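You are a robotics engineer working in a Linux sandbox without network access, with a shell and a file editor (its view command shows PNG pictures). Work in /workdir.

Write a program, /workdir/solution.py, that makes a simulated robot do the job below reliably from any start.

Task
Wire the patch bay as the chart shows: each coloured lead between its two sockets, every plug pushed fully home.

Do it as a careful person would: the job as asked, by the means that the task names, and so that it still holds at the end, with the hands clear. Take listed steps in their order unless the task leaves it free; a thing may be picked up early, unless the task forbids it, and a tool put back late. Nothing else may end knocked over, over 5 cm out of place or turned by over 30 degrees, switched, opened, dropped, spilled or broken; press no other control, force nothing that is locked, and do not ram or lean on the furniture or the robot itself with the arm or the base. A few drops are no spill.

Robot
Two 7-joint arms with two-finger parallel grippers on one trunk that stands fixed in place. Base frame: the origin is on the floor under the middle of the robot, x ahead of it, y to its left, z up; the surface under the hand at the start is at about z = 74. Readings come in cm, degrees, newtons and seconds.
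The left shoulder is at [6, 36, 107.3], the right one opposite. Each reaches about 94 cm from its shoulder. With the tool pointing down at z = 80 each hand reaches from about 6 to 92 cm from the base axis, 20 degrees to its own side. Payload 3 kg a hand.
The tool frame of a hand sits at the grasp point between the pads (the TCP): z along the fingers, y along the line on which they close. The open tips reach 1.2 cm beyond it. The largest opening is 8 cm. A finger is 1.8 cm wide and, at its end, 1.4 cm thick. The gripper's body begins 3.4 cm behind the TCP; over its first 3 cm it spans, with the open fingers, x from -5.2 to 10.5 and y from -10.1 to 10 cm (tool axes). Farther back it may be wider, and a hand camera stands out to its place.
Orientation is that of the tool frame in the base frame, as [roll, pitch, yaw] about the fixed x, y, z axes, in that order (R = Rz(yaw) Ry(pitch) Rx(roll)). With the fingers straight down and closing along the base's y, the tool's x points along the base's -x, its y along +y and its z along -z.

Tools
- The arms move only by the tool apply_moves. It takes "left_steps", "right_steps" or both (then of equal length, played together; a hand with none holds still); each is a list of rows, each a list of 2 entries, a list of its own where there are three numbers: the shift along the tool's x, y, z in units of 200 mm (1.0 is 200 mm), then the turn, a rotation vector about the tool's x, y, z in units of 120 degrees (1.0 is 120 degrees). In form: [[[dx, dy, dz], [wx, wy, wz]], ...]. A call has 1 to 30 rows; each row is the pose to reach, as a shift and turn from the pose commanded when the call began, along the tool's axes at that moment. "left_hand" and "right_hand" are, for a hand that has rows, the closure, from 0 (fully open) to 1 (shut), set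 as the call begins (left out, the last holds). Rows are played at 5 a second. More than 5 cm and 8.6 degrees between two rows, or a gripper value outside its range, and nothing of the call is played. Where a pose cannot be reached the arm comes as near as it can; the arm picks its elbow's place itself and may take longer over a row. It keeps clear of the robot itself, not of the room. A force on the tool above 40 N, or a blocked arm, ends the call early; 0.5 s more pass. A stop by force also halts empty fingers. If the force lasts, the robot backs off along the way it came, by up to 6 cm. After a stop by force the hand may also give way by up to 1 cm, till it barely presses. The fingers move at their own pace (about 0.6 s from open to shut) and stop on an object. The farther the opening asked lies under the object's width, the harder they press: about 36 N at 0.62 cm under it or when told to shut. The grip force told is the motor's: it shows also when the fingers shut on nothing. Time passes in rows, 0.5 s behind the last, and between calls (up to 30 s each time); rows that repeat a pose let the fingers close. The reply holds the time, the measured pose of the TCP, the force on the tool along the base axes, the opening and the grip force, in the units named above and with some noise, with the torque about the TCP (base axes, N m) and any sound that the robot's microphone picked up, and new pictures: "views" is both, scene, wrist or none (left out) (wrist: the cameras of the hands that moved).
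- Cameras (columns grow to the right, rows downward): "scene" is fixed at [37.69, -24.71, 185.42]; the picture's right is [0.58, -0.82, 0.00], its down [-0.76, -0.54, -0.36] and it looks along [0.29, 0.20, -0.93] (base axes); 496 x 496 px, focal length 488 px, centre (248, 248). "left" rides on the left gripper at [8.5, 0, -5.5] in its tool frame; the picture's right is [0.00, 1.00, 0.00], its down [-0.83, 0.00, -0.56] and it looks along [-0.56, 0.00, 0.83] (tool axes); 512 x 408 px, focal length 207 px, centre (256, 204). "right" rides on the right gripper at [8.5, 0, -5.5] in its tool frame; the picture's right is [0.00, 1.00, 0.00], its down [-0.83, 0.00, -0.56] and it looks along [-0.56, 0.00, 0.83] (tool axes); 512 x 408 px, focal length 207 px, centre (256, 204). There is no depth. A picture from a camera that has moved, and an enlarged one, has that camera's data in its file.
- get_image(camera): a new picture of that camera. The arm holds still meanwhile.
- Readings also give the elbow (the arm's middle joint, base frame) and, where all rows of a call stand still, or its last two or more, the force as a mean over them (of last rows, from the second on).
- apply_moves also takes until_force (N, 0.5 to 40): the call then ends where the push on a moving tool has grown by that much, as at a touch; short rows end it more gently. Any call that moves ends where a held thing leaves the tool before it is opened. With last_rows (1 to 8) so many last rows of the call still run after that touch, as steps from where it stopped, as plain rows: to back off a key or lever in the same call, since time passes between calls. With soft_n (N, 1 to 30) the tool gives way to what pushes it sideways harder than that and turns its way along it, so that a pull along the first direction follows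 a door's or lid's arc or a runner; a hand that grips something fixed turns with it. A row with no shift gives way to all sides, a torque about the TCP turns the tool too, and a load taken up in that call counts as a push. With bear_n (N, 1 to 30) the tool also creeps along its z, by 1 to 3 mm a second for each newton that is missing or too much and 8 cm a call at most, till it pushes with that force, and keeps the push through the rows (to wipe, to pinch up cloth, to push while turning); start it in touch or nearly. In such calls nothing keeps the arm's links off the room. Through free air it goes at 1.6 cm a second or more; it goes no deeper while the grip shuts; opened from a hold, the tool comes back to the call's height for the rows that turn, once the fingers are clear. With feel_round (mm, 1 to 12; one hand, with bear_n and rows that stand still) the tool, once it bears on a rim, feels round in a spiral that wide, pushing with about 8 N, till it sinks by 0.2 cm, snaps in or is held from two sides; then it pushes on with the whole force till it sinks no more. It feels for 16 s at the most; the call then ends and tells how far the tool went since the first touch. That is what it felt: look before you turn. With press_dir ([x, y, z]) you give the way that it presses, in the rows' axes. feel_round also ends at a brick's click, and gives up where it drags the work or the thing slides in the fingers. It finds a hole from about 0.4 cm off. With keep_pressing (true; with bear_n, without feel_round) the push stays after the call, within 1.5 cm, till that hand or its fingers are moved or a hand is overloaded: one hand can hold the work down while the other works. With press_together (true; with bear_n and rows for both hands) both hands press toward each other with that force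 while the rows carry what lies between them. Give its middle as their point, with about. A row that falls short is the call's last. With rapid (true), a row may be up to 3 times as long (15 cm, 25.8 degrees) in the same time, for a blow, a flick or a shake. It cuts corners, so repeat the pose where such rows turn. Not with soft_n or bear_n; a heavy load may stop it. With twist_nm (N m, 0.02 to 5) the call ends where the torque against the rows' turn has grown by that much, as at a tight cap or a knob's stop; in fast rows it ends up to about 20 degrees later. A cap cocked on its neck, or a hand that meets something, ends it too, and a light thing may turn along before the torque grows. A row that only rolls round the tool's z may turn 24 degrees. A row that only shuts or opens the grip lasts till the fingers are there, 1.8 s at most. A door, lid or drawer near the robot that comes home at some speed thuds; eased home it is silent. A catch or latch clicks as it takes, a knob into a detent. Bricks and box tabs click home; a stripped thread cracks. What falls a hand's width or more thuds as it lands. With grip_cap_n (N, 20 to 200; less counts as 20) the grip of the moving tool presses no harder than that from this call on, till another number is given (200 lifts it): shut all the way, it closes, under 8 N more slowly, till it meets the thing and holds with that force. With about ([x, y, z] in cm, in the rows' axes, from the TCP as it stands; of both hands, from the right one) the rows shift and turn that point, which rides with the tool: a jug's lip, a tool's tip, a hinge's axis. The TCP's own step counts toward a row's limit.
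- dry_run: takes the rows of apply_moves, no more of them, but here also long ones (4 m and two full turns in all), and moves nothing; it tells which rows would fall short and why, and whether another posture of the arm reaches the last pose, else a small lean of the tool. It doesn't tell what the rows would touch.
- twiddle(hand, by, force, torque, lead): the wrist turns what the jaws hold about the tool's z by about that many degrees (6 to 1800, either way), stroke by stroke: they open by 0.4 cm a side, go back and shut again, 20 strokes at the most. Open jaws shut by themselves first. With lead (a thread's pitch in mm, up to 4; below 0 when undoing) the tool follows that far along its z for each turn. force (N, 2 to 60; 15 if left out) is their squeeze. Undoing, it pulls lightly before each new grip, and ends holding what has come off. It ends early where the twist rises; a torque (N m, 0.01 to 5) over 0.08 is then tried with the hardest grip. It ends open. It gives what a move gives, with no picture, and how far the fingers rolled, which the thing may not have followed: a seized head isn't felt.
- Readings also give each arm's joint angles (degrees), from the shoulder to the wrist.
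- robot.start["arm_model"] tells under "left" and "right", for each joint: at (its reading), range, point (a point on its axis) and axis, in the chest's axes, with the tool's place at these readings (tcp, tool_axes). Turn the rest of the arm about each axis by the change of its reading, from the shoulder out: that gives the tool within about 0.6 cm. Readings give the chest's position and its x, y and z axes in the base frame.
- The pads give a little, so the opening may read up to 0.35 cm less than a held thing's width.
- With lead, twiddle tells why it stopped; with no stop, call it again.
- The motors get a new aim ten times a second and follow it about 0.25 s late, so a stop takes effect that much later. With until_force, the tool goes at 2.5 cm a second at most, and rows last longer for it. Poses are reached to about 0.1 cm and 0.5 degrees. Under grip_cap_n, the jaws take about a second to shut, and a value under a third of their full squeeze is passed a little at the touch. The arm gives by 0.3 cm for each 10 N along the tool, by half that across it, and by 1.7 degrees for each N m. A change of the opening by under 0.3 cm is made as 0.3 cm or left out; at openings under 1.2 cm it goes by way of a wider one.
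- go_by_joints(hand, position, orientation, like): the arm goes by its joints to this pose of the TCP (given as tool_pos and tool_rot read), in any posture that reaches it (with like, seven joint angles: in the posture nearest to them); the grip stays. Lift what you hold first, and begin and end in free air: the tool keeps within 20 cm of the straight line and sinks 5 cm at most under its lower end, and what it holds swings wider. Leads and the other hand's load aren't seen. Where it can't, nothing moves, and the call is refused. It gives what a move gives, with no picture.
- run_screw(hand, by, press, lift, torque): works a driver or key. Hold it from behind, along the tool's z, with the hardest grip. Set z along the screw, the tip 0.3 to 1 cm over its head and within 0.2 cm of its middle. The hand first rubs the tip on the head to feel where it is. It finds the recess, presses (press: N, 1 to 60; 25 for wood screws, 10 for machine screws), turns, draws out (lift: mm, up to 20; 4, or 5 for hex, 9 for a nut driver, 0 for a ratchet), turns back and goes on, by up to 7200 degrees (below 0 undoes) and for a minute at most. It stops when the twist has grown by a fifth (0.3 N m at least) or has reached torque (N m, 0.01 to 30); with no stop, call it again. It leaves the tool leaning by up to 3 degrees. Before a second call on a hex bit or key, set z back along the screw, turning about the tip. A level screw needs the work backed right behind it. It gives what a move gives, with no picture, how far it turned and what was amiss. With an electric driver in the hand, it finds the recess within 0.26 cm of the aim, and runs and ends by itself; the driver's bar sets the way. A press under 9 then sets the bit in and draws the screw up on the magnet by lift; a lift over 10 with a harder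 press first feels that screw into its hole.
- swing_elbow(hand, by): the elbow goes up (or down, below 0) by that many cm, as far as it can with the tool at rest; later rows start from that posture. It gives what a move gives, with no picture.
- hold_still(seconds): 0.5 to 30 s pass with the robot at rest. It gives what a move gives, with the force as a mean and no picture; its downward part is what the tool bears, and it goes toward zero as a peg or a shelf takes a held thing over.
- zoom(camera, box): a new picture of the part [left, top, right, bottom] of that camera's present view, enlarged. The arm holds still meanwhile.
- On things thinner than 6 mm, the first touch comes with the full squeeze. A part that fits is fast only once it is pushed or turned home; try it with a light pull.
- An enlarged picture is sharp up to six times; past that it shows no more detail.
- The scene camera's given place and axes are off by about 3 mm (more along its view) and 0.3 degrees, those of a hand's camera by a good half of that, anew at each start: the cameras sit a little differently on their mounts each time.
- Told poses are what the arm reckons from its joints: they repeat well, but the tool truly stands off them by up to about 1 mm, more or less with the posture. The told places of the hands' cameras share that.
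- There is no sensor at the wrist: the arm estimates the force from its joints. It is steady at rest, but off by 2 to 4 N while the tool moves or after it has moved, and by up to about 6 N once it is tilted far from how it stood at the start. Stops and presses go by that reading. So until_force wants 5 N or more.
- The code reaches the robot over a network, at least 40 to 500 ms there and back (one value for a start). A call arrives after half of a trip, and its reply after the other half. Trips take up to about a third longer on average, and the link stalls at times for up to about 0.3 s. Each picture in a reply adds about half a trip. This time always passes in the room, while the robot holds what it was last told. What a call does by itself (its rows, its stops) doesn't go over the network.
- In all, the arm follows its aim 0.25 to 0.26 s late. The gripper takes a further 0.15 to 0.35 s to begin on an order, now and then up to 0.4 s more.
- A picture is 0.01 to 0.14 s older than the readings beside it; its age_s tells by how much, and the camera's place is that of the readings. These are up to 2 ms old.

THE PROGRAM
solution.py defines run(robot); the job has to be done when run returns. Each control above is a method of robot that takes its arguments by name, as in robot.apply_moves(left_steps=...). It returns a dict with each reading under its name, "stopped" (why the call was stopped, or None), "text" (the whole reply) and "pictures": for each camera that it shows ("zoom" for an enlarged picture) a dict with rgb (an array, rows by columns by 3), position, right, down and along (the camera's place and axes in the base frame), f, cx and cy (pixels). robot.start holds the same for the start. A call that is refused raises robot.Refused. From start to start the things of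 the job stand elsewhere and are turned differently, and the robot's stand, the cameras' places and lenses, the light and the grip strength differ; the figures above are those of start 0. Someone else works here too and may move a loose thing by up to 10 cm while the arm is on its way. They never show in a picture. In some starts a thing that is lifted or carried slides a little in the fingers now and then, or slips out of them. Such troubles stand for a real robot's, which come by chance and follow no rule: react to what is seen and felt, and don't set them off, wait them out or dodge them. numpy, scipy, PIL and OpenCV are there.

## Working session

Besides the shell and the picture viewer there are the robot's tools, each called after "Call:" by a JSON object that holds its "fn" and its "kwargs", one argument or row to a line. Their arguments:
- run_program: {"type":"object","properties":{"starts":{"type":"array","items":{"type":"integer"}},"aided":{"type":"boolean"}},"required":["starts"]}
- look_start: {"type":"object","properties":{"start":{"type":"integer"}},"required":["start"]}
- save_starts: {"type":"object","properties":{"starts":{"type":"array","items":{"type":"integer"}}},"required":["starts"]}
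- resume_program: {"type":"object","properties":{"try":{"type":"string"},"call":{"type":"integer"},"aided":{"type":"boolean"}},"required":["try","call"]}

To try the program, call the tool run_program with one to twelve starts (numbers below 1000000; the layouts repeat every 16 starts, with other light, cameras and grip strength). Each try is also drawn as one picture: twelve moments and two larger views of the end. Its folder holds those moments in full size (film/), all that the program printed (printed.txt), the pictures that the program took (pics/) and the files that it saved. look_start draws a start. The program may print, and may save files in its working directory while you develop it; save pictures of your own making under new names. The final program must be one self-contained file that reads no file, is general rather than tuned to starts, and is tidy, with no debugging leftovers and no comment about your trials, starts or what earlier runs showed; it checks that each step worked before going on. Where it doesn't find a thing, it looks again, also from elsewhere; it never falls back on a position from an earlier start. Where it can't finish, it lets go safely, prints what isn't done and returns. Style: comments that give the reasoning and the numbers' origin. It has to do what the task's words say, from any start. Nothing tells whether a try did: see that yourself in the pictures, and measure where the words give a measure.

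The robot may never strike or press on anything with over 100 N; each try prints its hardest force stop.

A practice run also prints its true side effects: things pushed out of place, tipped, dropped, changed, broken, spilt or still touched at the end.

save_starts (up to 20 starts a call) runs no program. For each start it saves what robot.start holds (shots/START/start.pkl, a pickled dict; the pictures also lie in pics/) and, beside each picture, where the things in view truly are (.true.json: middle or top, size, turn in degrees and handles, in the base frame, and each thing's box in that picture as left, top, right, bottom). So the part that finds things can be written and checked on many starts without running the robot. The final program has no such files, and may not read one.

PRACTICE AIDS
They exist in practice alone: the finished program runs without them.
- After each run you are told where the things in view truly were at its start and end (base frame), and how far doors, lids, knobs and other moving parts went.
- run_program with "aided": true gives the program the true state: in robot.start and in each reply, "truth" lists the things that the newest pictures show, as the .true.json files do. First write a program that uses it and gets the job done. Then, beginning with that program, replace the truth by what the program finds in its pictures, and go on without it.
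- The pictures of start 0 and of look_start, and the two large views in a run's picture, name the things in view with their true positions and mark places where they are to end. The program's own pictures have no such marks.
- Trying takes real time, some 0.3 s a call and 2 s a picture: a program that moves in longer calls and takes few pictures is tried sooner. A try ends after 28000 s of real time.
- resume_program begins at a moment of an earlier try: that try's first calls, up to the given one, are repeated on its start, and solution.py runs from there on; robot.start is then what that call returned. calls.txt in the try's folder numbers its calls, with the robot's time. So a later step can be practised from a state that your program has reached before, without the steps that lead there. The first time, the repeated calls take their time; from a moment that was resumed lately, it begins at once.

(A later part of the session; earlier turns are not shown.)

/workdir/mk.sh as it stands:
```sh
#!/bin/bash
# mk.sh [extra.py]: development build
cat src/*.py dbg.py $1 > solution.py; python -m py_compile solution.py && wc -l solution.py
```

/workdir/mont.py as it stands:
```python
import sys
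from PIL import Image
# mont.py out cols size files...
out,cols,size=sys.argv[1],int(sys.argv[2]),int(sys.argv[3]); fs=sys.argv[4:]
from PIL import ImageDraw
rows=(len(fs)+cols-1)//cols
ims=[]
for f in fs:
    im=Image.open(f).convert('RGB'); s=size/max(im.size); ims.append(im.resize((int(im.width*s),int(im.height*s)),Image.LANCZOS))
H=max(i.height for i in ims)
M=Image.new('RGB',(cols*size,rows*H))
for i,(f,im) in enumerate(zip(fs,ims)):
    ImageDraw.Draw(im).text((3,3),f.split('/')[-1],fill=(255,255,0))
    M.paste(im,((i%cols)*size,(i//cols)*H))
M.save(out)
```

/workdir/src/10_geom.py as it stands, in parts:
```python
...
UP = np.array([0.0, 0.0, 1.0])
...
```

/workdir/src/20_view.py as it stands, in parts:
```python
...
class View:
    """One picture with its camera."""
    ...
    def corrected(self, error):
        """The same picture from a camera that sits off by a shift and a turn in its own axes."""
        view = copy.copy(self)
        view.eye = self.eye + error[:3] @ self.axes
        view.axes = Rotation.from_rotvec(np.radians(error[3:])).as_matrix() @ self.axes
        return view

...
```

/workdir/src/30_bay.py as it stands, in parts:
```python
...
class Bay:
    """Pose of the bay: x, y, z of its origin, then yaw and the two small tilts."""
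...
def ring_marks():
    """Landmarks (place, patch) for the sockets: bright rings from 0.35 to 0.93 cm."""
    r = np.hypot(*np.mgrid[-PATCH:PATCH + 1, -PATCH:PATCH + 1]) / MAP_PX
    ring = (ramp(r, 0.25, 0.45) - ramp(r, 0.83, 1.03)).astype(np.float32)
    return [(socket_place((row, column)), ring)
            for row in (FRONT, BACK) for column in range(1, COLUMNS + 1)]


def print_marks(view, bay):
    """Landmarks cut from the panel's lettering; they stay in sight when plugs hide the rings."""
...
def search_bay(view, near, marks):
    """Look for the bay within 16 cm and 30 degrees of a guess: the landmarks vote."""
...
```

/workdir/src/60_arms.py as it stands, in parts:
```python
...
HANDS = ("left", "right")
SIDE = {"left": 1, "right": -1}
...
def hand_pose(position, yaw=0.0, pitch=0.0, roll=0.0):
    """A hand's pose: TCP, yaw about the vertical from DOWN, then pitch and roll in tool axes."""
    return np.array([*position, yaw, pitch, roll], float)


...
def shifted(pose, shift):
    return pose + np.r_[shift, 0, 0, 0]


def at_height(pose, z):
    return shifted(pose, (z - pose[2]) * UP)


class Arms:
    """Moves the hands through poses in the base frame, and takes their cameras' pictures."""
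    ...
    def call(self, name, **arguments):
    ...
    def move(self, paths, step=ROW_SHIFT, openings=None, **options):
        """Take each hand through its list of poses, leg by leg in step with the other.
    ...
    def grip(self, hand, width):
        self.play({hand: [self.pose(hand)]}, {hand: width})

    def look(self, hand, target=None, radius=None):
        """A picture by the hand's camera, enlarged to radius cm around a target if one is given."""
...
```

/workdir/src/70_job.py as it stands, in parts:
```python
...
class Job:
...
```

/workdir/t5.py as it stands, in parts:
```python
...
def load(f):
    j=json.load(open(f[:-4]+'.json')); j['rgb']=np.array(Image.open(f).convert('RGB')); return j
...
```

```bash
cd /workdir; cut -c1-200 runs/015_start16/log.txt | grep -v -e costs -e calib | tail -n +9
```

```text
[14 16s] order ('purple', 'yellow', 'orange', 'red', 'blue', 'green')
[14 16s] ===== purple (-1, 4)
[16 20s] found left [([47.5, 11.9, 74.7, 151.7, 0.0], 0.69), ([49.5, 15.6, 74.7, 151.0, 0.0], 0.66)]
[18 23s] fixed [ 47.55  11.91  74.58 151.24  -3.47] 0.69961977
[20 27s] grip [ 44.92  13.35  75.32 -28.76   0.     0.  ] 1.24 touched False 75.37
[21 28s] width 0.52
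[21 28s] spot [38.   -2.87 74.  ]
[21 28s] entry [56.89 13.72 74.2 ]
[26 40s] held [  0.6   -3.05 -33.22] [0.58]
[29 50s] took 1.33 [-2.2, 2.9, -0.4] [-2.3, -0.4, -0.9]
[32 55s] held [-0.14  0.93 90.55] [0.59]
[34 58s] bay [63.04 -3.2  78.94 -3.25  0.27  0.07] 27
[36 65s] feel [ 0.08  0.07 -3.76  0.    0.2   0.2 ] depth 3.07 True stopped in row 3 (right hand): it sank and bears again, or i 1.33
[38 68s] ===== purple (1, 6)
[40 70s] found left [([43.9, -4.3, 74.7, 174.7, 0.0], 0.67)]
[42 73s] fixed [ 43.83  -4.14  74.95 176.13 -10.7 ] 0.7
[44 77s] grip [ 40.72  -3.93  75.33  -3.87 -10.7    0.  ] 2.44 touched False 75.4
[45 78s] width 0.49
[47 81s] held [ 0.79 -3.05 -2.99] [0.64]
[50 89s] took 1.31 [-1.6, -0.3, 0.6] [-0.8, -0.6, -1.5]
[53 94s] held [ 0.    1.18 90.03] [0.39]
[55 97s] bay [63.12 -3.25 78.93 -3.25  0.14  0.09] 27
[57 109s] feel [ 0.5   0.02 -3.84  0.7   1.1   0.5 ] depth 3.12 True stopped in row 3 (right hand): it sank and bears again, or i 1.31
[59 112s] ===== yellow (-1, 5)
[63 120s] found right [([59.2, -23.4, 74.7, 182.9, 0.0], 0.69), ([59.5, -27.6, 74.7, 182.6, 0.0], 0.68)]
[65 123s] fixed [ 59.12 -23.49  74.79 184.16  -4.38] 0.6884486
[67 127s] grip [ 56.13 -23.76  75.45   4.16   0.    -4.  ] 1.66 touched False 75.49
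[68 128s] width 0.49
[68 128s] spot [38.  -7.1 74. ]
[68 128s] entry None
[72 137s] held [ 0.65 -3.06 -0.74] [0.66]
[75 145s] took 1.29 [-0.8, 0.9, 0.9] [-1.9, -0.1, -0.8]
[78 150s] held [-0.12  1.26 90.53] [0.75]
[80 153s] bay [63.02 -3.21 78.94 -3.25  0.37  0.07] 23
[82 160s] feel [ 0.1   0.12 -4.    0.2   0.9  -0.  ] depth 3.25 True stopped in row 3 (left hand): it sank and bears again, or is 1.31
[84 163s] ===== yellow (1, 3)
[88 170s] found right [([46.3, -6.2, 74.7, 213.9, 0.0], 0.66), ([64.7, 15.8, 74.7, 315.6, 0.0], 0.44), ([65.4, 11.6, 74.7, 70.6, 0.0], 0.4)]
[90 173s] fixed [ 46.02  -6.46  75.06 213.71  -7.36] 0.7
[92 177s] grip [43.46 -8.17 75.42 33.71 -7.36  0.  ] 1.5 touched False 75.44
[93 178s] width 0.49
[95 181s] held [ 0.73 -3.16 -3.71] [0.69]
[98 189s] took 1.31 [1.6, 1.0, 1.1] [-2.4, 1.6, -1.0]
[101 194s] held [-0.33  1.23 91.66] [0.71]
[103 197s] bay [63.11 -3.13 78.94 -3.21  0.34  0.08] 24
[105 204s] feel [ 0.03 -0.07 -3.85  0.    1.   -0.1 ] depth 3.13 True stopped in row 3 (left hand): it sank and bears again, or is 1.31
[107 207s] ===== orange (-1, 7)
[109 209s] found right [([70.0, -30.0, 74.7, 192.0, 0.0], 0.7), ([71.0, -34.1, 74.7, 192.7, 0.0], 0.7)]
[111 212s] fixed [ 69.97 -30.06  74.77 193.05  -1.54] 0.62524766
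[113 216s] grip [ 67.04 -30.73  75.32  13.05   0.     0.  ] 1.24 touched False 75.3
[114 217s] width 0.51
[114 217s] spot [ 38.   -15.12  74.  ]
[114 217s] entry None
[118 228s] held [ 0.47 -3.   -1.29] [0.62]
[121 236s] took 1.29 [-1.3, 1.3, 2.0] [-0.8, 2.3, -0.8]
[124 241s] held [ 0.06  1.28 89.21] [0.79]
[126 244s] bay [63.06 -3.23 78.97 -3.24  0.16  0.01] 18
[128 251s] feel [ 0.12 -0.02 -3.91  0.3  -0.1  -1.4 ] depth 3.25 True stopped in row 3 (left hand): it sank and bears again, or is 1.29
[130 254s] ===== orange (1, 5)
[132 256s] found left [([48.8, -6.3, 74.7, 173.5, 0.0], 0.56)]
[134 258s] fixed [ 48.44  -6.29  75.21 173.54 -12.68] 0.6324846
[136 262s] grip [ 45.32  -5.94  75.48  -6.46 -12.68   0.  ] 1.9 touched False 75.53
[137 263s] width 0.49
[139 265s] held [ 1.07 -3.22 -3.83] [0.57]
[142 273s] took 1.29 [-4.0, 2.3, 2.2] [0.8, -0.4, -3.4]
[145 278s] held [-0.22  1.26 90.85] [0.65]
[147 282s] bay [63.06 -3.23 78.92 -3.24  0.25  0.01] 25
[149 288s] feel [ 0.04  0.1  -3.73 -0.1  -0.    0.3 ] depth 3.06 True stopped in row 3 (right hand): it sank and bears again, or i 1.29
[151 291s] ===== red (-1, 2)
[153 293s] found left [([52.9, 24.4, 74.7, 176.0, 0.0], 0.7), ([53.3, 28.5, 74.7, 175.5, 0.0], 0.69)]
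[155 296s] fixed [ 52.88  24.39  74.77 175.6   -1.35] 0.7
[157 300s] grip [49.89 24.62 75.32 -4.4   0.    0.  ] 1.24 touched False 75.33
[158 301s] width 0.52
[158 301s] spot [38.    5.14 74.  ]
[158 301s] entry None
[162 311s] held [ 0.55 -3.1  -0.09] [0.61]
[165 319s] took 1.29 [0.0, 1.6, -0.2] [-1.7, -0.5, 0.1]
[168 324s] held [-0.02  1.23 89.01] [0.57]
[170 326s] bay [63.04 -3.13 78.96 -3.26  0.13  0.06] 21
[172 333s] feel [ 0.15  0.05 -4.    0.    0.5   0.6 ] depth 3.24 True stopped in row 3 (right hand): it sank and bears again, or i 1.3
[174 336s] ===== red (1, 1)
[176 338s] found right [([44.0, -3.3, 74.7, 246.2, 0.0], 0.67)]
[178 341s] fixed [ 43.99  -3.29  74.64 245.68  -1.66] 0.6368423
[180 346s] grip [42.76 -6.03 75.32 65.68  0.    0.  ] 1.24 touched False 75.28
[181 346s] width 0.51
[183 349s] held [ 0.49 -3.15 -0.44] [0.71]
[186 357s] took 1.31 [0.2, -0.4, 0.8] [0.0, 0.6, -1.6]
[189 362s] held [-0.13  1.31 90.  ] [0.75]
[191 365s] bay [63.09 -3.09 78.93 -3.26  0.38  0.04] 16
[193 372s] feel [ 0.06  0.07 -3.87 -0.3   0.    0.4 ] depth 3.19 True stopped in row 3 (left hand): it sank and bears again, or is 1.31
[195 375s] ===== blue (-1, 1)
[199 384s] found right [([68.9, -45.6, 74.7, 148.7, 0.0], 0.7), ([71.0, -42.0, 74.7, 148.7, 0.0], 0.7)]
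[201 386s] fixed [ 68.97 -45.65  74.67 148.52  -2.23] 0.7
[203 390s] grip [ 66.41 -44.08  75.32 -31.48   0.     0.  ] 1.24 touched False 75.34
[204 391s] width 0.52
[204 391s] spot [38.    9.36 74.  ]
[204 391s] entry None
[208 403s] held [ 0.53 -3.04 -1.15] [0.64]
[211 411s] took 1.29 [0.2, -1.1, -1.1] [-2.0, 2.5, -2.0]
[214 416s] held [-0.69  1.08 96.93] [0.71]
[216 418s] bay [63.07 -3.09 78.96 -3.29  0.23 -0.02] 18
[218 425s] feel [ 0.12  0.01 -3.82 -0.6   1.7   0.2 ] depth 3.14 True stopped in row 3 (left hand): it sank and bears again, or is 1.29
[220 428s] ===== blue (1, 2)
[224 436s] found right [([42.0, 9.4, 74.7, 149.1, 0.0], 0.7)]
[226 439s] fixed [ 41.9    9.26  75.03 145.86  -8.16] 0.69995487
[228 443s] grip [ 39.35  10.99  75.35 -34.14  -8.16   0.  ] 1.65 touched False 75.37
[229 444s] width 0.49
[231 447s] held [ 0.81 -3.08 -1.32] [0.64]
[234 455s] took 1.27 [1.1, -0.3, 0.6] [-2.2, 3.3, -0.8]
[237 460s] held [-0.62  1.18 95.25] [0.71]
[239 463s] bay [63.08 -3.12 78.88 -3.27  0.21  0.08] 15
[241 470s] feel [ 0.11 -0.07 -3.79  0.1   2.1  -0.5 ] depth 3.04 True stopped in row 3 (left hand): it sank and bears again, or is 1.27
[243 473s] ===== green (-1, 3)
[247 482s] found left []
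[249 484s] found left []
[251 486s] found left []
[253 488s] found left []
[255 490s] found right []
[257 493s] found right []
[259 496s] found right []
[261 498s] found right []
[263 500s] found right []
[263 500s] TROUBLE no loose green plug was found
[263 500s] ===== green (-1, 3)
[265 503s] found left []
[267 504s] found left []
[269 506s] found left []
[271 508s] found left []
[273 512s] found right []
[275 514s] found right []
[277 516s] found right []
[279 518s] found right []
[281 520s] found right []
[281 520s] TROUBLE no loose green plug was found
[281 520s] ===== green (-1, 3)
[283 523s] found left []
[285 524s] found left []
[287 526s] found left []
[289 528s] found left []
[291 532s] found right []
[293 534s] found right []
[295 536s] found right []
[297 539s] found right []
[299 541s] found right []
[299 541s] TROUBLE no loose green plug was found
```

View /workdir/runs/015_start16/film.png

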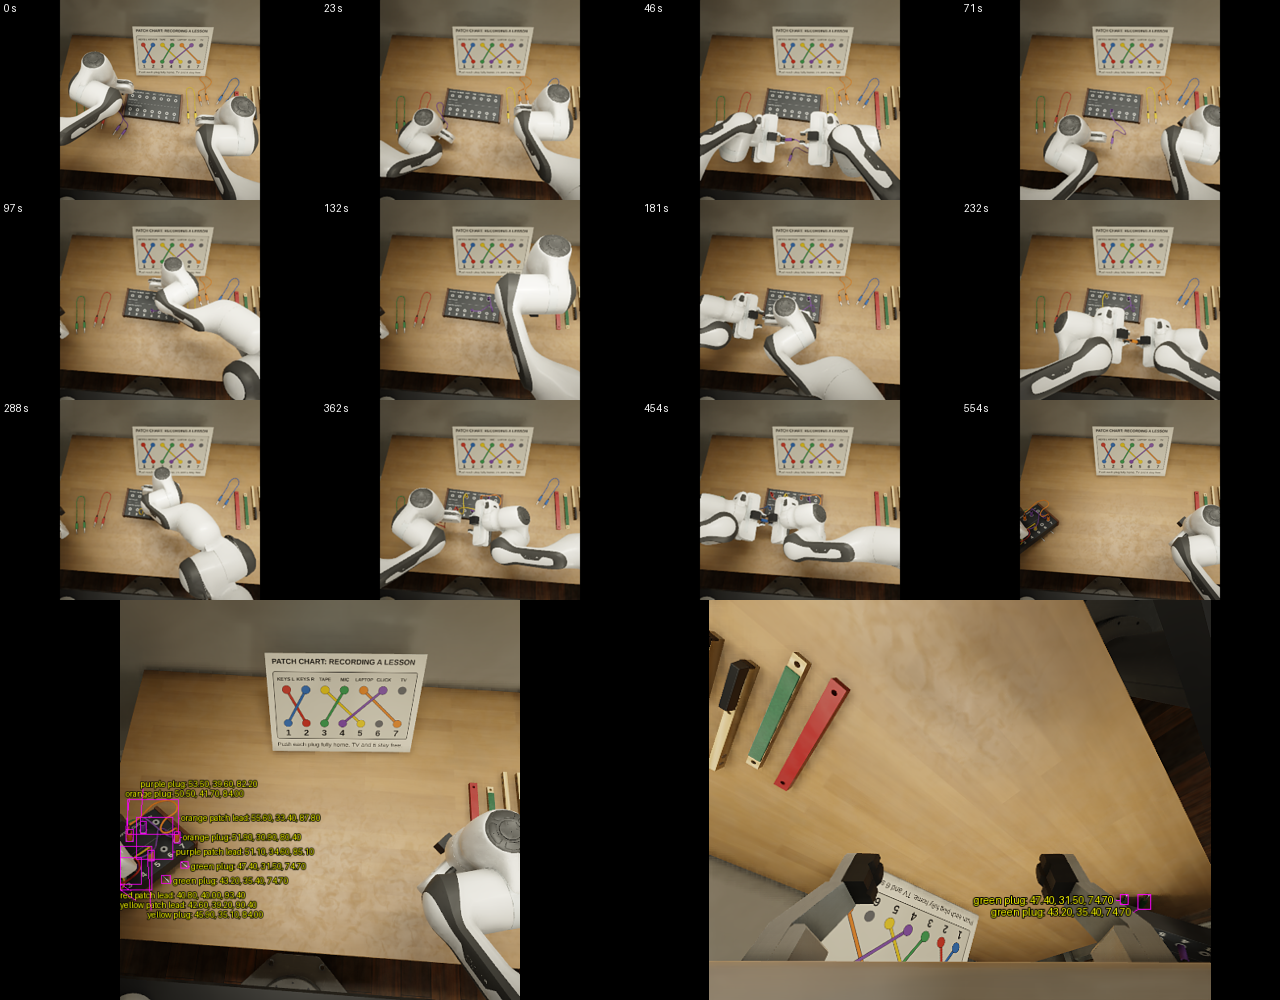

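```bash
cd /workdir/runs/015_start16 && sed -n 236,248p trace.txt | cut -c1-330; python ../../mont.py /workdir/v/a.png 4 400 c034*jpg c055*jpg c080*jpg c103*jpg c126*jpg c147*jpg c170*jpg c191*jpg c216*jpg c239*jpg c237*jpg c214*jpg c247*jpg c249*jpg c189*jpg c231*jpg
```

```text
[236 459.9s] apply | l [48.6, 10.0, 100.0, -0.3, 0.1, -0.1] w1.27 F[-1, 0, 0] J[52, -3, -20, 133, -2, 50, 32] | r [48.7, -4.0, 95.8, 89.9, -45.4, -0.4] w4.99 F[-2, 2, -1] J[-57, 46, 83, 144, -9, 13, -65] left joints allow a turn about the tool's z of: [240.0, -80.0] / right joints allow a turn about the tool's z of: [230.0, -190
[237 459.9s] zoom 
[238 462.9s] apply | l [68.2, 4.8, 91.6, -3.3, 5.1, 0.1] w1.27 F[0, 1, 0] J[41, 40, -20, 85, 16, 63, 14] | r [46.0, -36.0, 101.1, 45.0, 0.0, 0.1] w4.99 F[0, 0, -1] J[-132, 31, 133, 149, -27, 56, -24] left joints allow a turn about the tool's z of: [240.0, -120.0] / right joints allow a turn about the tool's z of: [150.0, -210.0]
[239 462.9s] get_i 
[240 464.8s] apply | l [68.2, 4.8, 85.3, -3.3, 5.5, 0.2] w1.27 F[0, -2, -1] J[40, 45, -18, 86, 18, 57, 13] left joints allow a turn about the tool's z of: [250.0, -120.0]
[241 469.5s] apply | l [68.3, 4.8, 81.5, -3.2, 7.6, -0.3] w1.27 F[-1, 0, 2] J[38, 50, -16, 82, 18, 58, 13] left joints allow a turn about the tool's z of: [250.0, -120.0] / the left tool went since the first touch: [0.06, -0.04, -1.9] / heard: snap / stopped in row 3 (left hand): it sank and bears again, o
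[242 470.6s] apply | l [68.4, 4.8, 81.6, -3.2, 7.6, -0.3] w2.48 F[0, 0, 1] J[38, 50, -16, 82, 18, 58, 13] left joints allow a turn about the tool's z of: [250.0, -120.0]
[243 472.6s] apply | l [68.3, 4.6, 95.3, -3.0, 5.0, -0.2] w2.48 F[0, -2, -20] J[40, 37, -18, 83, 13, 66, 16] left joints allow a turn about the tool's z of: [240.0, -110.0]
[244 473.3s] apply | r [46.0, -36.0, 101.0, 45.0, 0.0, 0.1] w4.99 F[-1, 1, 0] J[-132, 31, 133, 150, -27, 56, -24] right joints allow a turn about the tool's z of: [150.0, -210.0]
[245 478.9s] go_by | r [45.9, -36.0, 101.0, 45.2, -0.1, -0.0] w4.99 F[-1, 0, 0] J[32, -25, -32, 150, -16, 52, -32] 
[246 482.1s] apply | l [48.1, 48.9, 97.1, -0.2, -0.0, 0.3] w2.08 F[0, 1, -19] J[24, -13, -41, 146, -12, 45, -8] left joints allow a turn about the tool's z of: [230.0, -130.0]
[247 482.1s] zoom 
[248 483.8s] apply | l [43.9, 32.8, 96.0, 0.0, -0.2, -0.1] w2.08 F[-1, 2, -18] J[28, -21, -25, 157, -13, 42, 14] left joints allow a turn about the tool's z of: [260.0, -110.0]
```

View /workdir/v/a.png

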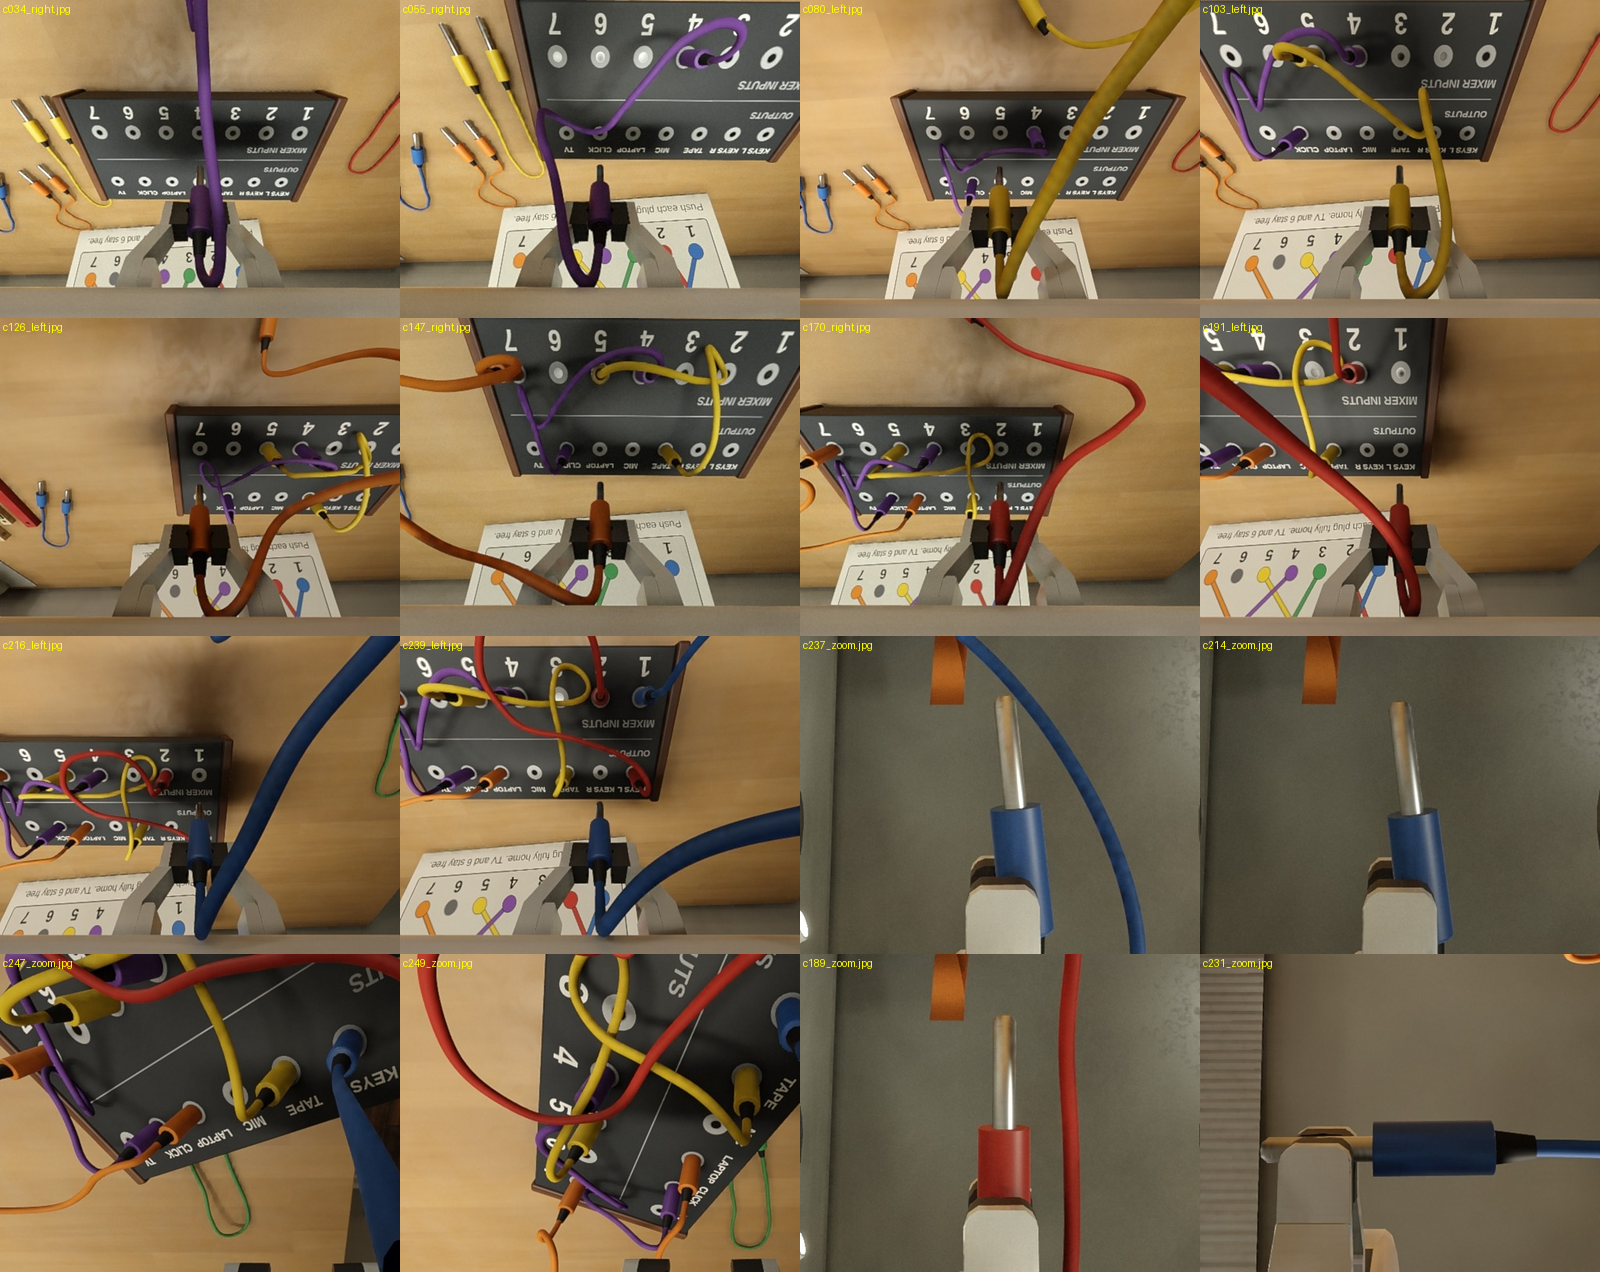

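```bash
cd /workdir && cut -c1-170 runs/015_start21/log.txt | grep -v -e costs -e calib | tail -n +9 | sed 's/stopped in row 3.*again, or i//'; cut -c1-200 runs/015_start16/trace.txt | sed 's/ left joints.*//; s/ right joints.*//' | sed -n '209,211p;232,234p'
```

```text
[14 19s] order ('red', 'purple', 'yellow', 'orange', 'green', 'blue')
[14 19s] ===== red (-1, 2)
[16 24s] found left [([46.7, 12.2, 74.7, 159.0, 0.0], 0.69), ([48.3, 16.0, 74.7, 158.7, 0.0], 0.68)]
[18 26s] fixed [ 46.61  12.24  74.83 158.9   -2.68] 0.7
[20 31s] grip [ 43.82  13.32  75.32 -21.1    0.     0.  ] 1.24 touched False 75.34
[21 32s] width 0.52
[21 32s] spot [40.   -0.23 74.  ]
[21 32s] entry None
[25 42s] held [ 0.66 -3.01 -0.56] [0.67]
[28 51s] took 1.3 [-3.7, -1.9, -0.1] [2.9, 1.2, -1.1]
[31 56s] held [ 0.07  1.14 89.08] [0.58]
[33 60s] bay [67.47 -7.97 78.89  3.5   0.09  0.06] 28
[35 67s] feel [ 0.07  0.01 -3.73  0.    0.5  -0.1 ] depth 3.03 True  1.27
[37 70s] ===== red (1, 1)
[39 72s] found right [([53.1, -9.0, 74.7, 208.9, 0.0], 0.68)]
[41 75s] fixed [ 52.96  -9.02  74.78 208.19  -3.23] 0.7
[43 80s] grip [ 50.31 -10.43  75.32  28.19   0.     0.  ] 1.24 touched False 75.39
[44 81s] width 0.52
[46 84s] held [ 0.63 -2.97  0.44] [0.69]
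[49 92s] took 1.32 [2.0, 1.3, 0.7] [-2.4, -2.1, -1.5]
[52 98s] held [-0.24  1.42 92.1 ] [0.74]
[54 101s] bay [67.51 -8.06 78.93  3.45  0.17 -0.03] 27
[56 109s] feel [-0.1  -0.04 -3.88  0.   -0.5   0.  ] depth 3.21 True s 1.32
[58 113s] ===== purple (-1, 4)
[62 122s] found left [([61.2, 12.6, 74.7, 182.5, 0.0], 0.7), ([61.2, 16.2, 74.7, 188.0, 0.0], 0.69)]
[64 125s] fixed [ 61.13  12.59  74.79 181.88  -1.73] 0.69828707
[66 129s] grip [58.13 12.54 75.45  1.88  0.    4.  ] 1.66 touched False 75.45
[67 130s] width 0.5
[67 130s] spot [40.  -8.3 74. ]
[67 130s] entry None
[71 140s] held [ 0.78 -2.89 -0.13] [0.67]
[74 149s] took 1.32 [-1.6, -2.0, -0.1] [3.3, 2.7, -0.4]
[77 154s] held [ 0.05  1.18 90.57] [0.56]
[79 158s] bay [67.47 -8.03 78.91  3.54  0.23  0.1 ] 25
[81 165s] feel [ 0.06  0.   -3.79 -0.8   0.4  -2.6 ] depth 3.06 True  1.32
[83 168s] ===== purple (1, 6)
[87 178s] found left [([45.7, -19.6, 74.7, 238.5, 0.0], 0.7), ([62.7, -6.8, 74.7, 348.3, 0.0], 0.43)]
[89 182s] fixed [ 45.62 -19.49  74.82 238.3   -0.64] 0.7
[91 186s] grip [ 44.05 -22.04  75.32  58.3    0.     0.  ] 1.24 touched False 75.35
[92 188s] width 0.52
[97 201s] ===== purple (1, 6)
[99 204s] found left [([43.2, -9.4, 74.7, 173.0, 0.0], 0.68)]
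[101 206s] fixed [ 43.16  -9.4   74.73 172.51  -2.36] 0.7
[103 211s] grip [40.19 -9.01 75.32 -7.49  0.    0.  ] 1.24 touched False 75.35
[104 212s] width 0.52
[106 215s] held [ 0.69 -2.95  0.78] [0.71]
[109 224s] took 1.31 [-2.0, -1.1, -0.9] [0.8, 0.9, -0.4]
[112 230s] held [-0.2   1.18 92.14] [0.48]
[114 233s] bay [67.52 -8.08 78.9   3.58  0.13  0.24] 27
[116 242s] feel [ 0.02 -0.03 -3.25  0.    0.2  -0.5 ] depth 2.56 False  1.32
[117 245s] soft [ 0.    0.02 -3.89  0.   -0.6  -0.5 ] depth 3.21 True 1.34
[119 249s] ===== yellow (-1, 5)
[123 259s] found right [([51.3, -27.0, 74.7, 164.7, 0.0], 0.68), ([50.2, -31.0, 74.7, 165.0, 0.0], 0.68)]
[125 262s] fixed [ 51.18 -26.97  74.79 164.93  -1.41] 0.69629467
[127 266s] grip [ 48.29 -26.19  75.32 -15.07   0.     0.  ] 1.24 touched False 75.35
[128 268s] width 0.53
[128 268s] spot [ 40.  -12.4  74. ]
[128 268s] entry None
[131 276s] held [ 0.55 -3.06 -6.85] [0.66]
[134 285s] took 1.3 [2.7, 1.1, 0.6] [-2.0, -1.9, -1.6]
[137 291s] held [-0.1   1.34 90.89] [0.75]
[139 293s] bay [67.36 -8.12 79.06  3.52  0.2   0.13] 14
[140 294s] TROUBLE the left hand fell short by [-15.    2.4  13.3  -2.2  -0.9   0.3]
[145 307s] ===== yellow (-1, 5)
[149 314s] found left [([38.5, -3.2, 74.7, 184.0, 0.0], 0.7), ([43.2, -7.2, 74.7, 267.7, 0.0], 0.68)]
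[151 317s] fixed [ 38.45  -3.21  74.82 183.68  -2.38] 0.7
[153 322s] grip [35.45 -3.41 75.32  3.68  0.    0.  ] 1.24 touched False 75.27
[154 323s] width 0.52
[154 323s] spot [ 40.   -12.44  74.  ]
[154 323s] entry None
[158 333s] held [ 0.55 -3.04  0.35] [0.67]
[161 341s] took 1.32 [-2.6, -2.2, 0.0] [-0.3, 0.6, -0.7]
[164 347s] held [-0.1   1.26 90.27] [0.56]
[166 350s] bay [67.47 -8.08 78.93  3.52  0.13  0.14] 24
[168 358s] feel [ 0.08  0.   -3.9   0.2   0.5  -0.3 ] depth 3.13 True  1.32
[170 362s] ===== yellow (1, 3)
[174 372s] found left [([48.9, -12.4, 74.7, 131.1, 0.0], 0.67)]
[176 376s] fixed [ 48.73 -12.29  74.99 130.9   -3.66] 0.7
[178 381s] grip [ 46.75 -10.    75.41 -49.1   -3.66   0.  ] 1.24 touched False 75.39
[179 382s] width 0.52
[181 385s] held [ 0.71 -3.16 -3.39] [0.68]
[184 394s] took 1.28 [-3.5, -1.8, -0.8] [2.9, 1.8, -1.8]
[187 399s] held [-0.05  1.27 88.74] [0.42]
[189 403s] bay [67.51 -8.02 78.85  3.51  0.21  0.03] 25
[191 410s] feel [ 0.12 -0.06 -3.76 -0.1   0.4   0.  ] depth 3.02 True  1.27
[193 413s] ===== orange (-1, 7)
[195 416s] found right [([67.7, -35.8, 74.7, 176.2, 0.0], 0.69), ([67.5, -40.0, 74.7, 176.3, 0.0], 0.68)]
[197 419s] fixed [ 67.6  -35.86  74.9  177.55  -1.28] 0.5454266
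[199 424s] grip [ 64.6  -35.73  75.32  -2.45   0.     0.  ] 1.24 touched False 75.33
[200 426s] width 0.53
[200 426s] spot [ 42.   -20.48  74.  ]
[200 426s] entry None
[207 446s] ===== orange (-1, 7)
[209 451s] found left [([43.3, -29.4, 74.7, 213.7, 0.0], 0.68), ([59.0, -39.7, 74.7, 277.9, 0.0], 0.57)]
[211 454s] fixed [ 43.3  -29.37  74.77 216.73  -6.98] 0.662702
[213 460s] grip [ 40.82 -31.22  75.34  36.73  -6.98   0.  ] 1.95 touched False 75.33
[214 461s] width 0.5
[214 461s] spot [ 42.   -20.48  74.  ]
[214 461s] entry [ 59.74 -20.95  74.2 ]
[219 475s] held [ 0.75 -3.05 -1.85] [0.65]
[222 483s] took 1.3 [-2.9, -3.0, 0.4] [1.5, 0.8, -1.7]
[225 488s] held [-0.06  1.23 91.  ] [0.71]
[227 492s] bay [67.48 -8.08 78.9   3.58  0.03  0.19] 17
[209 406.6s] apply | l [41.0, 13.7, 108.0, -90.2, -45.4, -0.3] w2.11 F[-1, 1, 0] J[5, -30, 12, 153, 61, 59, -108] | r [41.0, 7.3, 97.0, 89.7, -45.8, -0.1] w0.52 F[-2, 2, -1] J[16, 4, 34, 136, 84, 26, 
[210 409.4s] apply | l [41.0, 10.6, 99.5, -90.2, -45.9, -0.1] w2.11 F[0, -1, -1] J[10, -18, 16, 155, 74, 48, -120]
[211 410.6s] apply | l [41.0, 10.7, 99.5, -90.2, -45.9, -0.1] w1.29 F[0, -1, -1] J[9, -18, 16, 155, 74, 48, -120]
[232 450.9s] apply | l [48.7, 11.5, 107.8, -90.2, -45.4, -0.4] w2.09 F[0, 0, 0] J[86, -34, -62, 144, 20, 35, -82] | r [48.7, 5.0, 97.0, 89.7, -45.6, -0.0] w0.49 F[-1, 3, -1] J[-38, 42, 77, 136, -6, 8,
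[233 453.7s] apply | l [48.7, 8.5, 99.4, -90.0, -45.8, 0.2] w2.09 F[1, 0, 1] J[107, -32, -81, 146, 28, 23, -92]
[234 454.8s] apply | l [48.7, 8.5, 99.4, -90.0, -45.7, 0.2] w1.27 F[1, 0, 1] J[107, -32, -81, 146, 28, 23, -92]
```

```bash
cd /workdir && cat > tr.sh <<'EOF'
#!/bin/bash
# tr.sh run from to
sed -n "$2,$3p" runs/$1/trace.txt | sed -E 's/(left|right) joints allow a turn about the tool.s z of: [^]]*\]( \/)? ?//g; s/, /,/g' | grep -v -E '\] (zoom|get_i) $' | cut -c1-${4:-260}
EOF
chmod +x tr.sh; ./tr.sh 015_start21 128 145; echo; ./tr.sh 015_start21 200 207; echo;  ./tr.sh 015_start21 225 230
```

```text
[128 267.8s] apply | r [48.3,-26.1,75.4,-15.1,-0.1,0.1] w0.53 F[0,0,2] J[27,25,-9,146,22,10,12] 
[129 271.5s] apply | r [48.3,-26.4,120.1,-15.2,0.2,-0.1] w0.53 F[0,1,0] J[35,-24,-18,123,-7,80,35] 
[130 276.2s] apply | l [45.3,1.5,94.4,-90.2,-45.2,-0.5] w4.94 F[1,1,0] J[129,-38,-95,148,19,6,-83] | r [43.1,-12.4,97.0,0.1,0.0,-0.0] w0.53 F[0,1,0] J[41,-10,-8,146,-2,44,34] 
[132 280.4s] apply | l [43.0,-7.6,107.6,-90.3,-48.4,0.1] w2.05 F[2,1,0] J[125,-29,-76,139,24,14,-70] | r [43.1,-14.4,96.9,89.6,-48.4,-0.3] w0.53 F[-2,-1,-1] J[92,-50,-82,160,-6,18,-76] 
[133 283.3s] apply | l [43.1,-10.8,99.3,-89.8,-48.4,0.1] w2.05 F[3,2,0] J[150,-35,-98,137,24,2,-75] 
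[134 284.6s] apply | l [43.1,-10.8,99.3,-89.8,-48.4,0.1] w1.30 F[3,1,1] J[150,-35,-98,137,24,2,-75] 
[135 286.3s] apply | r [43.1,-14.4,96.9,89.6,-48.5,-0.2] w4.94 F[-1,-1,-1] J[92,-50,-82,160,-6,18,-76] 
[136 290.6s] apply | l [43.1,-9.4,100.0,0.2,-0.2,-0.2] w1.30 F[0,1,0] J[164,-34,-104,113,-38,63,76] | r [43.1,-23.3,95.8,90.0,-44.9,0.0] w4.94 F[0,-1,0] J[76,-51,-81,161,-10,31,-81] 
[138 292.7s] apply | l [48.5,-10.1,98.9,0.8,0.0,0.2] w1.30 F[1,1,1] J[164,-64,-92,102,-65,83,84] | r [44.2,-30.5,97.8,73.4,-28.3,0.3] w4.94 F[-2,1,0] J[55,-41,-62,162,-15,33,-64] left hand out of reach,approached as far as the arm can: row 4 (row 4: joint 1 at
[140 294.0s] apply | l [48.7,-10.1,99.0,1.3,0.0,0.3] w1.30 F[-1,0,0] J[164,-64,-92,102,-65,83,85] left hand out of reach,approached as far as the arm can: row 1 (row 1: joint 1 at its end (1 is at the shoulder); short by 1.3 cm and 0.0 degrees) / left joints a
[141 297.3s] apply | r [43.5,-48.8,102.3,-0.1,0.3,0.1] w4.94 F[0,2,0] J[16,-27,-34,149,-18,56,-4] 
[142 299.8s] apply | l [42.0,-4.0,83.6,0.0,40.0,-0.2] w1.30 F[0,1,0] J[159,-85,-101,101,-48,88,74] 
[143 302.7s] apply | l [42.0,-4.1,78.7,0.0,40.1,-0.2] w1.30 F[-1,1,0] J[161,-85,-107,100,-48,83,71] 
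[144 304.2s] apply | l [42.0,-4.1,78.7,0.0,40.1,-0.2] w5.00 F[-1,1,0] J[161,-85,-107,100,-48,83,71] 
[145 306.6s] apply | l [42.0,-4.0,96.0,0.4,0.0,0.2] w5.00 F[0,1,1] J[150,-60,-89,123,-64,75,89] 

[200 425.5s] apply | r [64.6,-35.8,75.3,-2.4,0.0,-0.0] w0.53 F[0,0,1] J[24,41,-22,115,30,29,-18] 
[201 429.3s] apply | r [64.7,-35.7,120.0,-2.4,0.0,-0.0] w0.53 F[0,0,0] J[34,6,-36,94,3,82,0] 
[202 432.6s] apply | l [46.6,20.1,97.3,-70.1,-24.7,0.0] w4.96 F[0,0,-1] J[-17,-18,36,153,54,37,-94] | r [36.7,-27.1,120.0,-0.2,0.2,0.1] w0.53 F[1,1,-1] J[37,-45,-14,138,-10,86,28] 
[203 435.9s] apply | l [47.3,-6.4,94.5,-90.3,-45.1,-0.2] w4.96 F[0,1,-1] J[3,16,41,129,73,24,-115] | r [45.1,-20.5,97.0,-0.1,-0.2,0.0] w0.53 F[0,0,1] J[38,-14,-16,150,-6,43,26] 
[204 439.8s] apply | l [45.8,36.0,101.0,-44.6,-0.1,0.2] w4.96 F[-2,0,0] J[-32,-25,31,150,16,52,-57] | r [42.0,-28.5,81.0,0.0,0.1,-0.0] w0.53 F[0,0,1] J[37,8,-22,161,14,12,2] 
[205 442.9s] apply | r [42.1,-28.5,76.0,0.0,0.1,-0.0] w0.53 F[0,1,1] J[24,19,-6,157,28,4,-9] 
[206 444.2s] apply | r [42.0,-28.5,76.0,-0.1,0.1,-0.0] w4.97 F[0,1,1] J[24,19,-6,157,28,4,-9] 
[207 446.5s] apply | r [42.0,-28.6,96.0,0.0,0.1,-0.0] w4.96 F[-1,1,0] J[37,-24,-27,159,-16,44,23] 

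[226 492.3s] apply | l [45.9,36.0,101.1,-44.6,0.1,0.2] w5.05 F[-1,1,1] J[-134,30,135,149,-25,55,-25] | r [64.3,-20.5,91.7,3.5,0.7,-0.4] w1.32 F[1,1,1] J[28,21,-14,114,8,46,6] 
[228 494.6s] apply | r [64.4,-20.5,85.4,3.6,0.9,0.1] w1.32 F[-1,2,0] J[27,28,-13,115,10,39,5] 
[229 512.3s] apply | r [64.9,-20.6,84.1,4.6,0.3,-0.3] w1.32 F[-1,4,8] J[26,30,-11,114,10,37,3] the right tool went since the first touch: [0.53,-0.07,-0.54]
```

```bash
cd /workdir/runs/015_start21 && ls film; python ../../mont.py /workdir/v/a.png 3 500 c054*jpg c079*jpg c114*jpg c139*jpg c166*jpg c189*jpg c227*jpg c209*jpg $(ls film/*.png | tail -1)
```

```text
00_0s.png
01_24s.png
02_50s.png
03_75s.png
04_101s.png
05_134s.png
06_175s.png
07_223s.png
08_280s.png
09_350s.png
10_436s.png
11_512s.png
```

View /workdir/v/a.png

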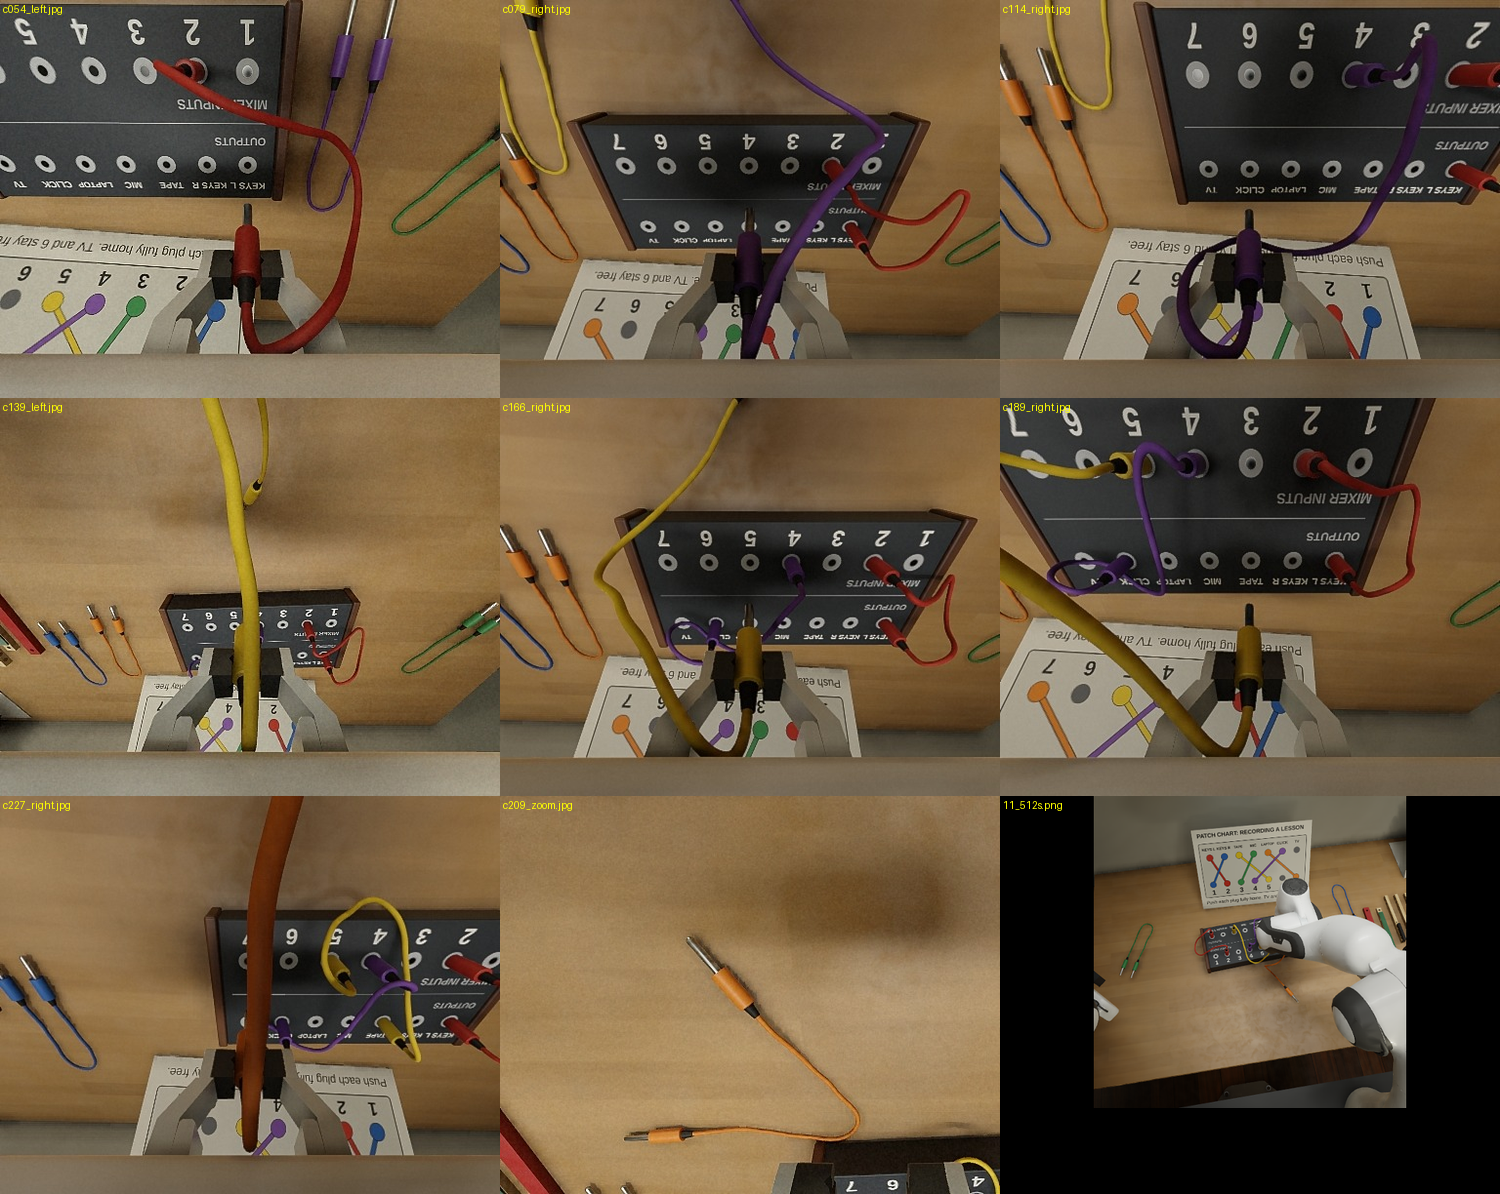

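```bash
cd /workdir && cat > res.py <<'EOF'

def revive(robot, run, bay=None):
    """A Job for a resumed try."""
    from PIL import Image
    d = '/workdir/runs/' + run + '/'
    job = Job.__new__(Job); arms = job.arms = Arms.__new__(Arms)
    arms.robot = robot; arms.now = dict(robot.start); arms.yaw = {h: 0.0 for h in HANDS}
    arms.first_view, arms.first_pose = {}, {}
    for h, n in (('left', 2), ('right', 3)):
        s = pickle.load(open(d + 'c%03d.pkl' % n, 'rb')); s['pic']['rgb'] = np.array(Image.open(d + 'c%03d_%s.jpg' % (n, h)))
        arms.first_view[h] = View(s['pic']); arms.first_pose[h] = s['pose'][h]
    arms.camera_error = pickle.load(open(d + 'c011.pkl', 'rb'))['err']
    arms.shoulder = {h: np.array([6, 36 * SIDE[h], 0.]) for h in HANDS}
    s = pickle.load(open(d + 'c011.pkl', 'rb')); s['pic']['rgb'] = np.array(Image.open(d + 'c011_zoom.jpg'))
    view = View(s['pic']).corrected(arms.camera_error['left'])
    job.bay, _ = search_bay(view, Bay([*(s['pose']['left'][:3] + [2, 0, -15]), 0, 0, 0]), ring_marks())
    job.marks = ring_marks() + print_marks(view, job.bay)
    job.chart = {'blue': [(-1, 1), (1, 2)], 'red': [(-1, 2), (1, 1)], 'green': [(-1, 3), (1, 4)], 'purple': [(-1, 4), (1, 6)], 'yellow': [(-1, 5), (1, 3)], 'orange': [(-1, 7), (1, 5)]}
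    job.loose = {c: [] for c in job.chart}; job.expected = {}; job.seated = {}; job.shunned = []
    if not all(h + '_tool_pos' in arms.now for h in HANDS): arms.call('hold_still', seconds=0.5)
    return job
EOF
cat > e20.py <<'EOF'
def run(robot):
    job = revive(robot, '015_start16'); arms = job.arms
    p = arms.pose('left')
    for pose in (hand_pose([58, -16, 88], 90, -45), hand_pose([42, -6, 90], 40, -50)):
        arms.move({'right': [at_height(pose, 98), pose]}, openings={'right': 8})
        arms.look('right', p[:3] + [-5, 0, 5], 13)
    arms.grip('left', 2.5)
    arms.look('right', p[:3] + [-5, 0, 5], 13)
    for dz in (4, 8):
        arms.move({'left': [shifted(p, dz * UP)]}, step=2.0)
        arms.look('right', p[:3] + [-5, 0, 5 + dz / 2], 13)
    arms.call('zoom', camera='scene', box=[120, 160, 320, 360])
EOF
cat res.py e20.py > x.py; ./mk.sh x.py
```

```text
1346 solution.py
```

Call:
{"fn": "resume_program", "kwargs": {
  "try": "runs/015_start16",
  "call": 241
}}

```text
start 16: the program ran to its end; ended at 482 s after 11 calls; force stops 0; side effects: blue lead is still touched; picture: runs/016_start16/film.png
truly, at the start (base frame, cm): red patch lead middle [63.5, 25.5, 74.3]; red plug middle [52.3, 28.7, 74.7], turned -66.0 degrees; red plug middle [51.9, 24.5, 74.7], turned -88.0 degrees; blue patch lead middle [79.0, -49.1, 74.3]; blue plug middle [70.3, -41.5, 74.7], turned -20.0 degrees; blue plug middle [68.1, -45.1, 74.7], turned 50.0 degrees; yellow patch lead middle [69.8, -24.8, 74.3]; yellow plug middle [58.2, -23.5, 74.7], turned 62.0 degrees; yellow plug middle [58.5, -27.7, 74.7], turned 83.0 degrees; green patch lead middle [59.6, 38.9, 74.3]; green plug middle [47.9, 38.5, 74.7], turned 80.0 degrees; green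 plug middle [48.9, 34.4, 74.7], turned -66.0 degrees; orange patch lead middle [79.5, -33.0, 74.3]; orange plug middle [69.1, -30.2, 74.7], turned 97.0 degrees; orange plug middle [70.1, -34.3, 74.7], turned 98.0 degrees; purple patch lead middle [57.7, 14.4, 74.4]
truly, at the end (base frame, cm): red patch lead middle [60.0, 3.5, 84.7]; red plug middle [67.0, 9.3, 79.5], turned -61.0 degrees; red plug middle [58.9, 5.4, 79.5], turned -1.0 degrees; blue patch lead middle [61.6, 6.9, 90.9]; blue plug middle [66.9, 5.2, 79.5], turned -167.0 degrees; blue plug middle [59.0, 9.4, 79.5], turned -4.0 degrees; yellow patch lead middle [60.1, 0.3, 82.9]; yellow plug middle [58.6, -6.9, 79.5], turned -6.0 degrees; yellow plug middle [66.8, 1.1, 79.5], turned 99.0 degrees; green patch lead middle [59.6, 38.9, 74.3]; green plug middle [47.9, 38.5, 74.7], turned 80.0 degrees; green plug middle [48.9, 34.4, 74.7], turned -66.0 degrees; orange patch lead middle [62.6, -13.2, 86.9]; orange plug middle [58.4, -15.1, 79.5], turned -4.0 degrees; orange plug middle [66.6, -7.1, 79.5], turned -180.0 degrees; purple patch lead middle [61.1, -10.6, 82.4]
```

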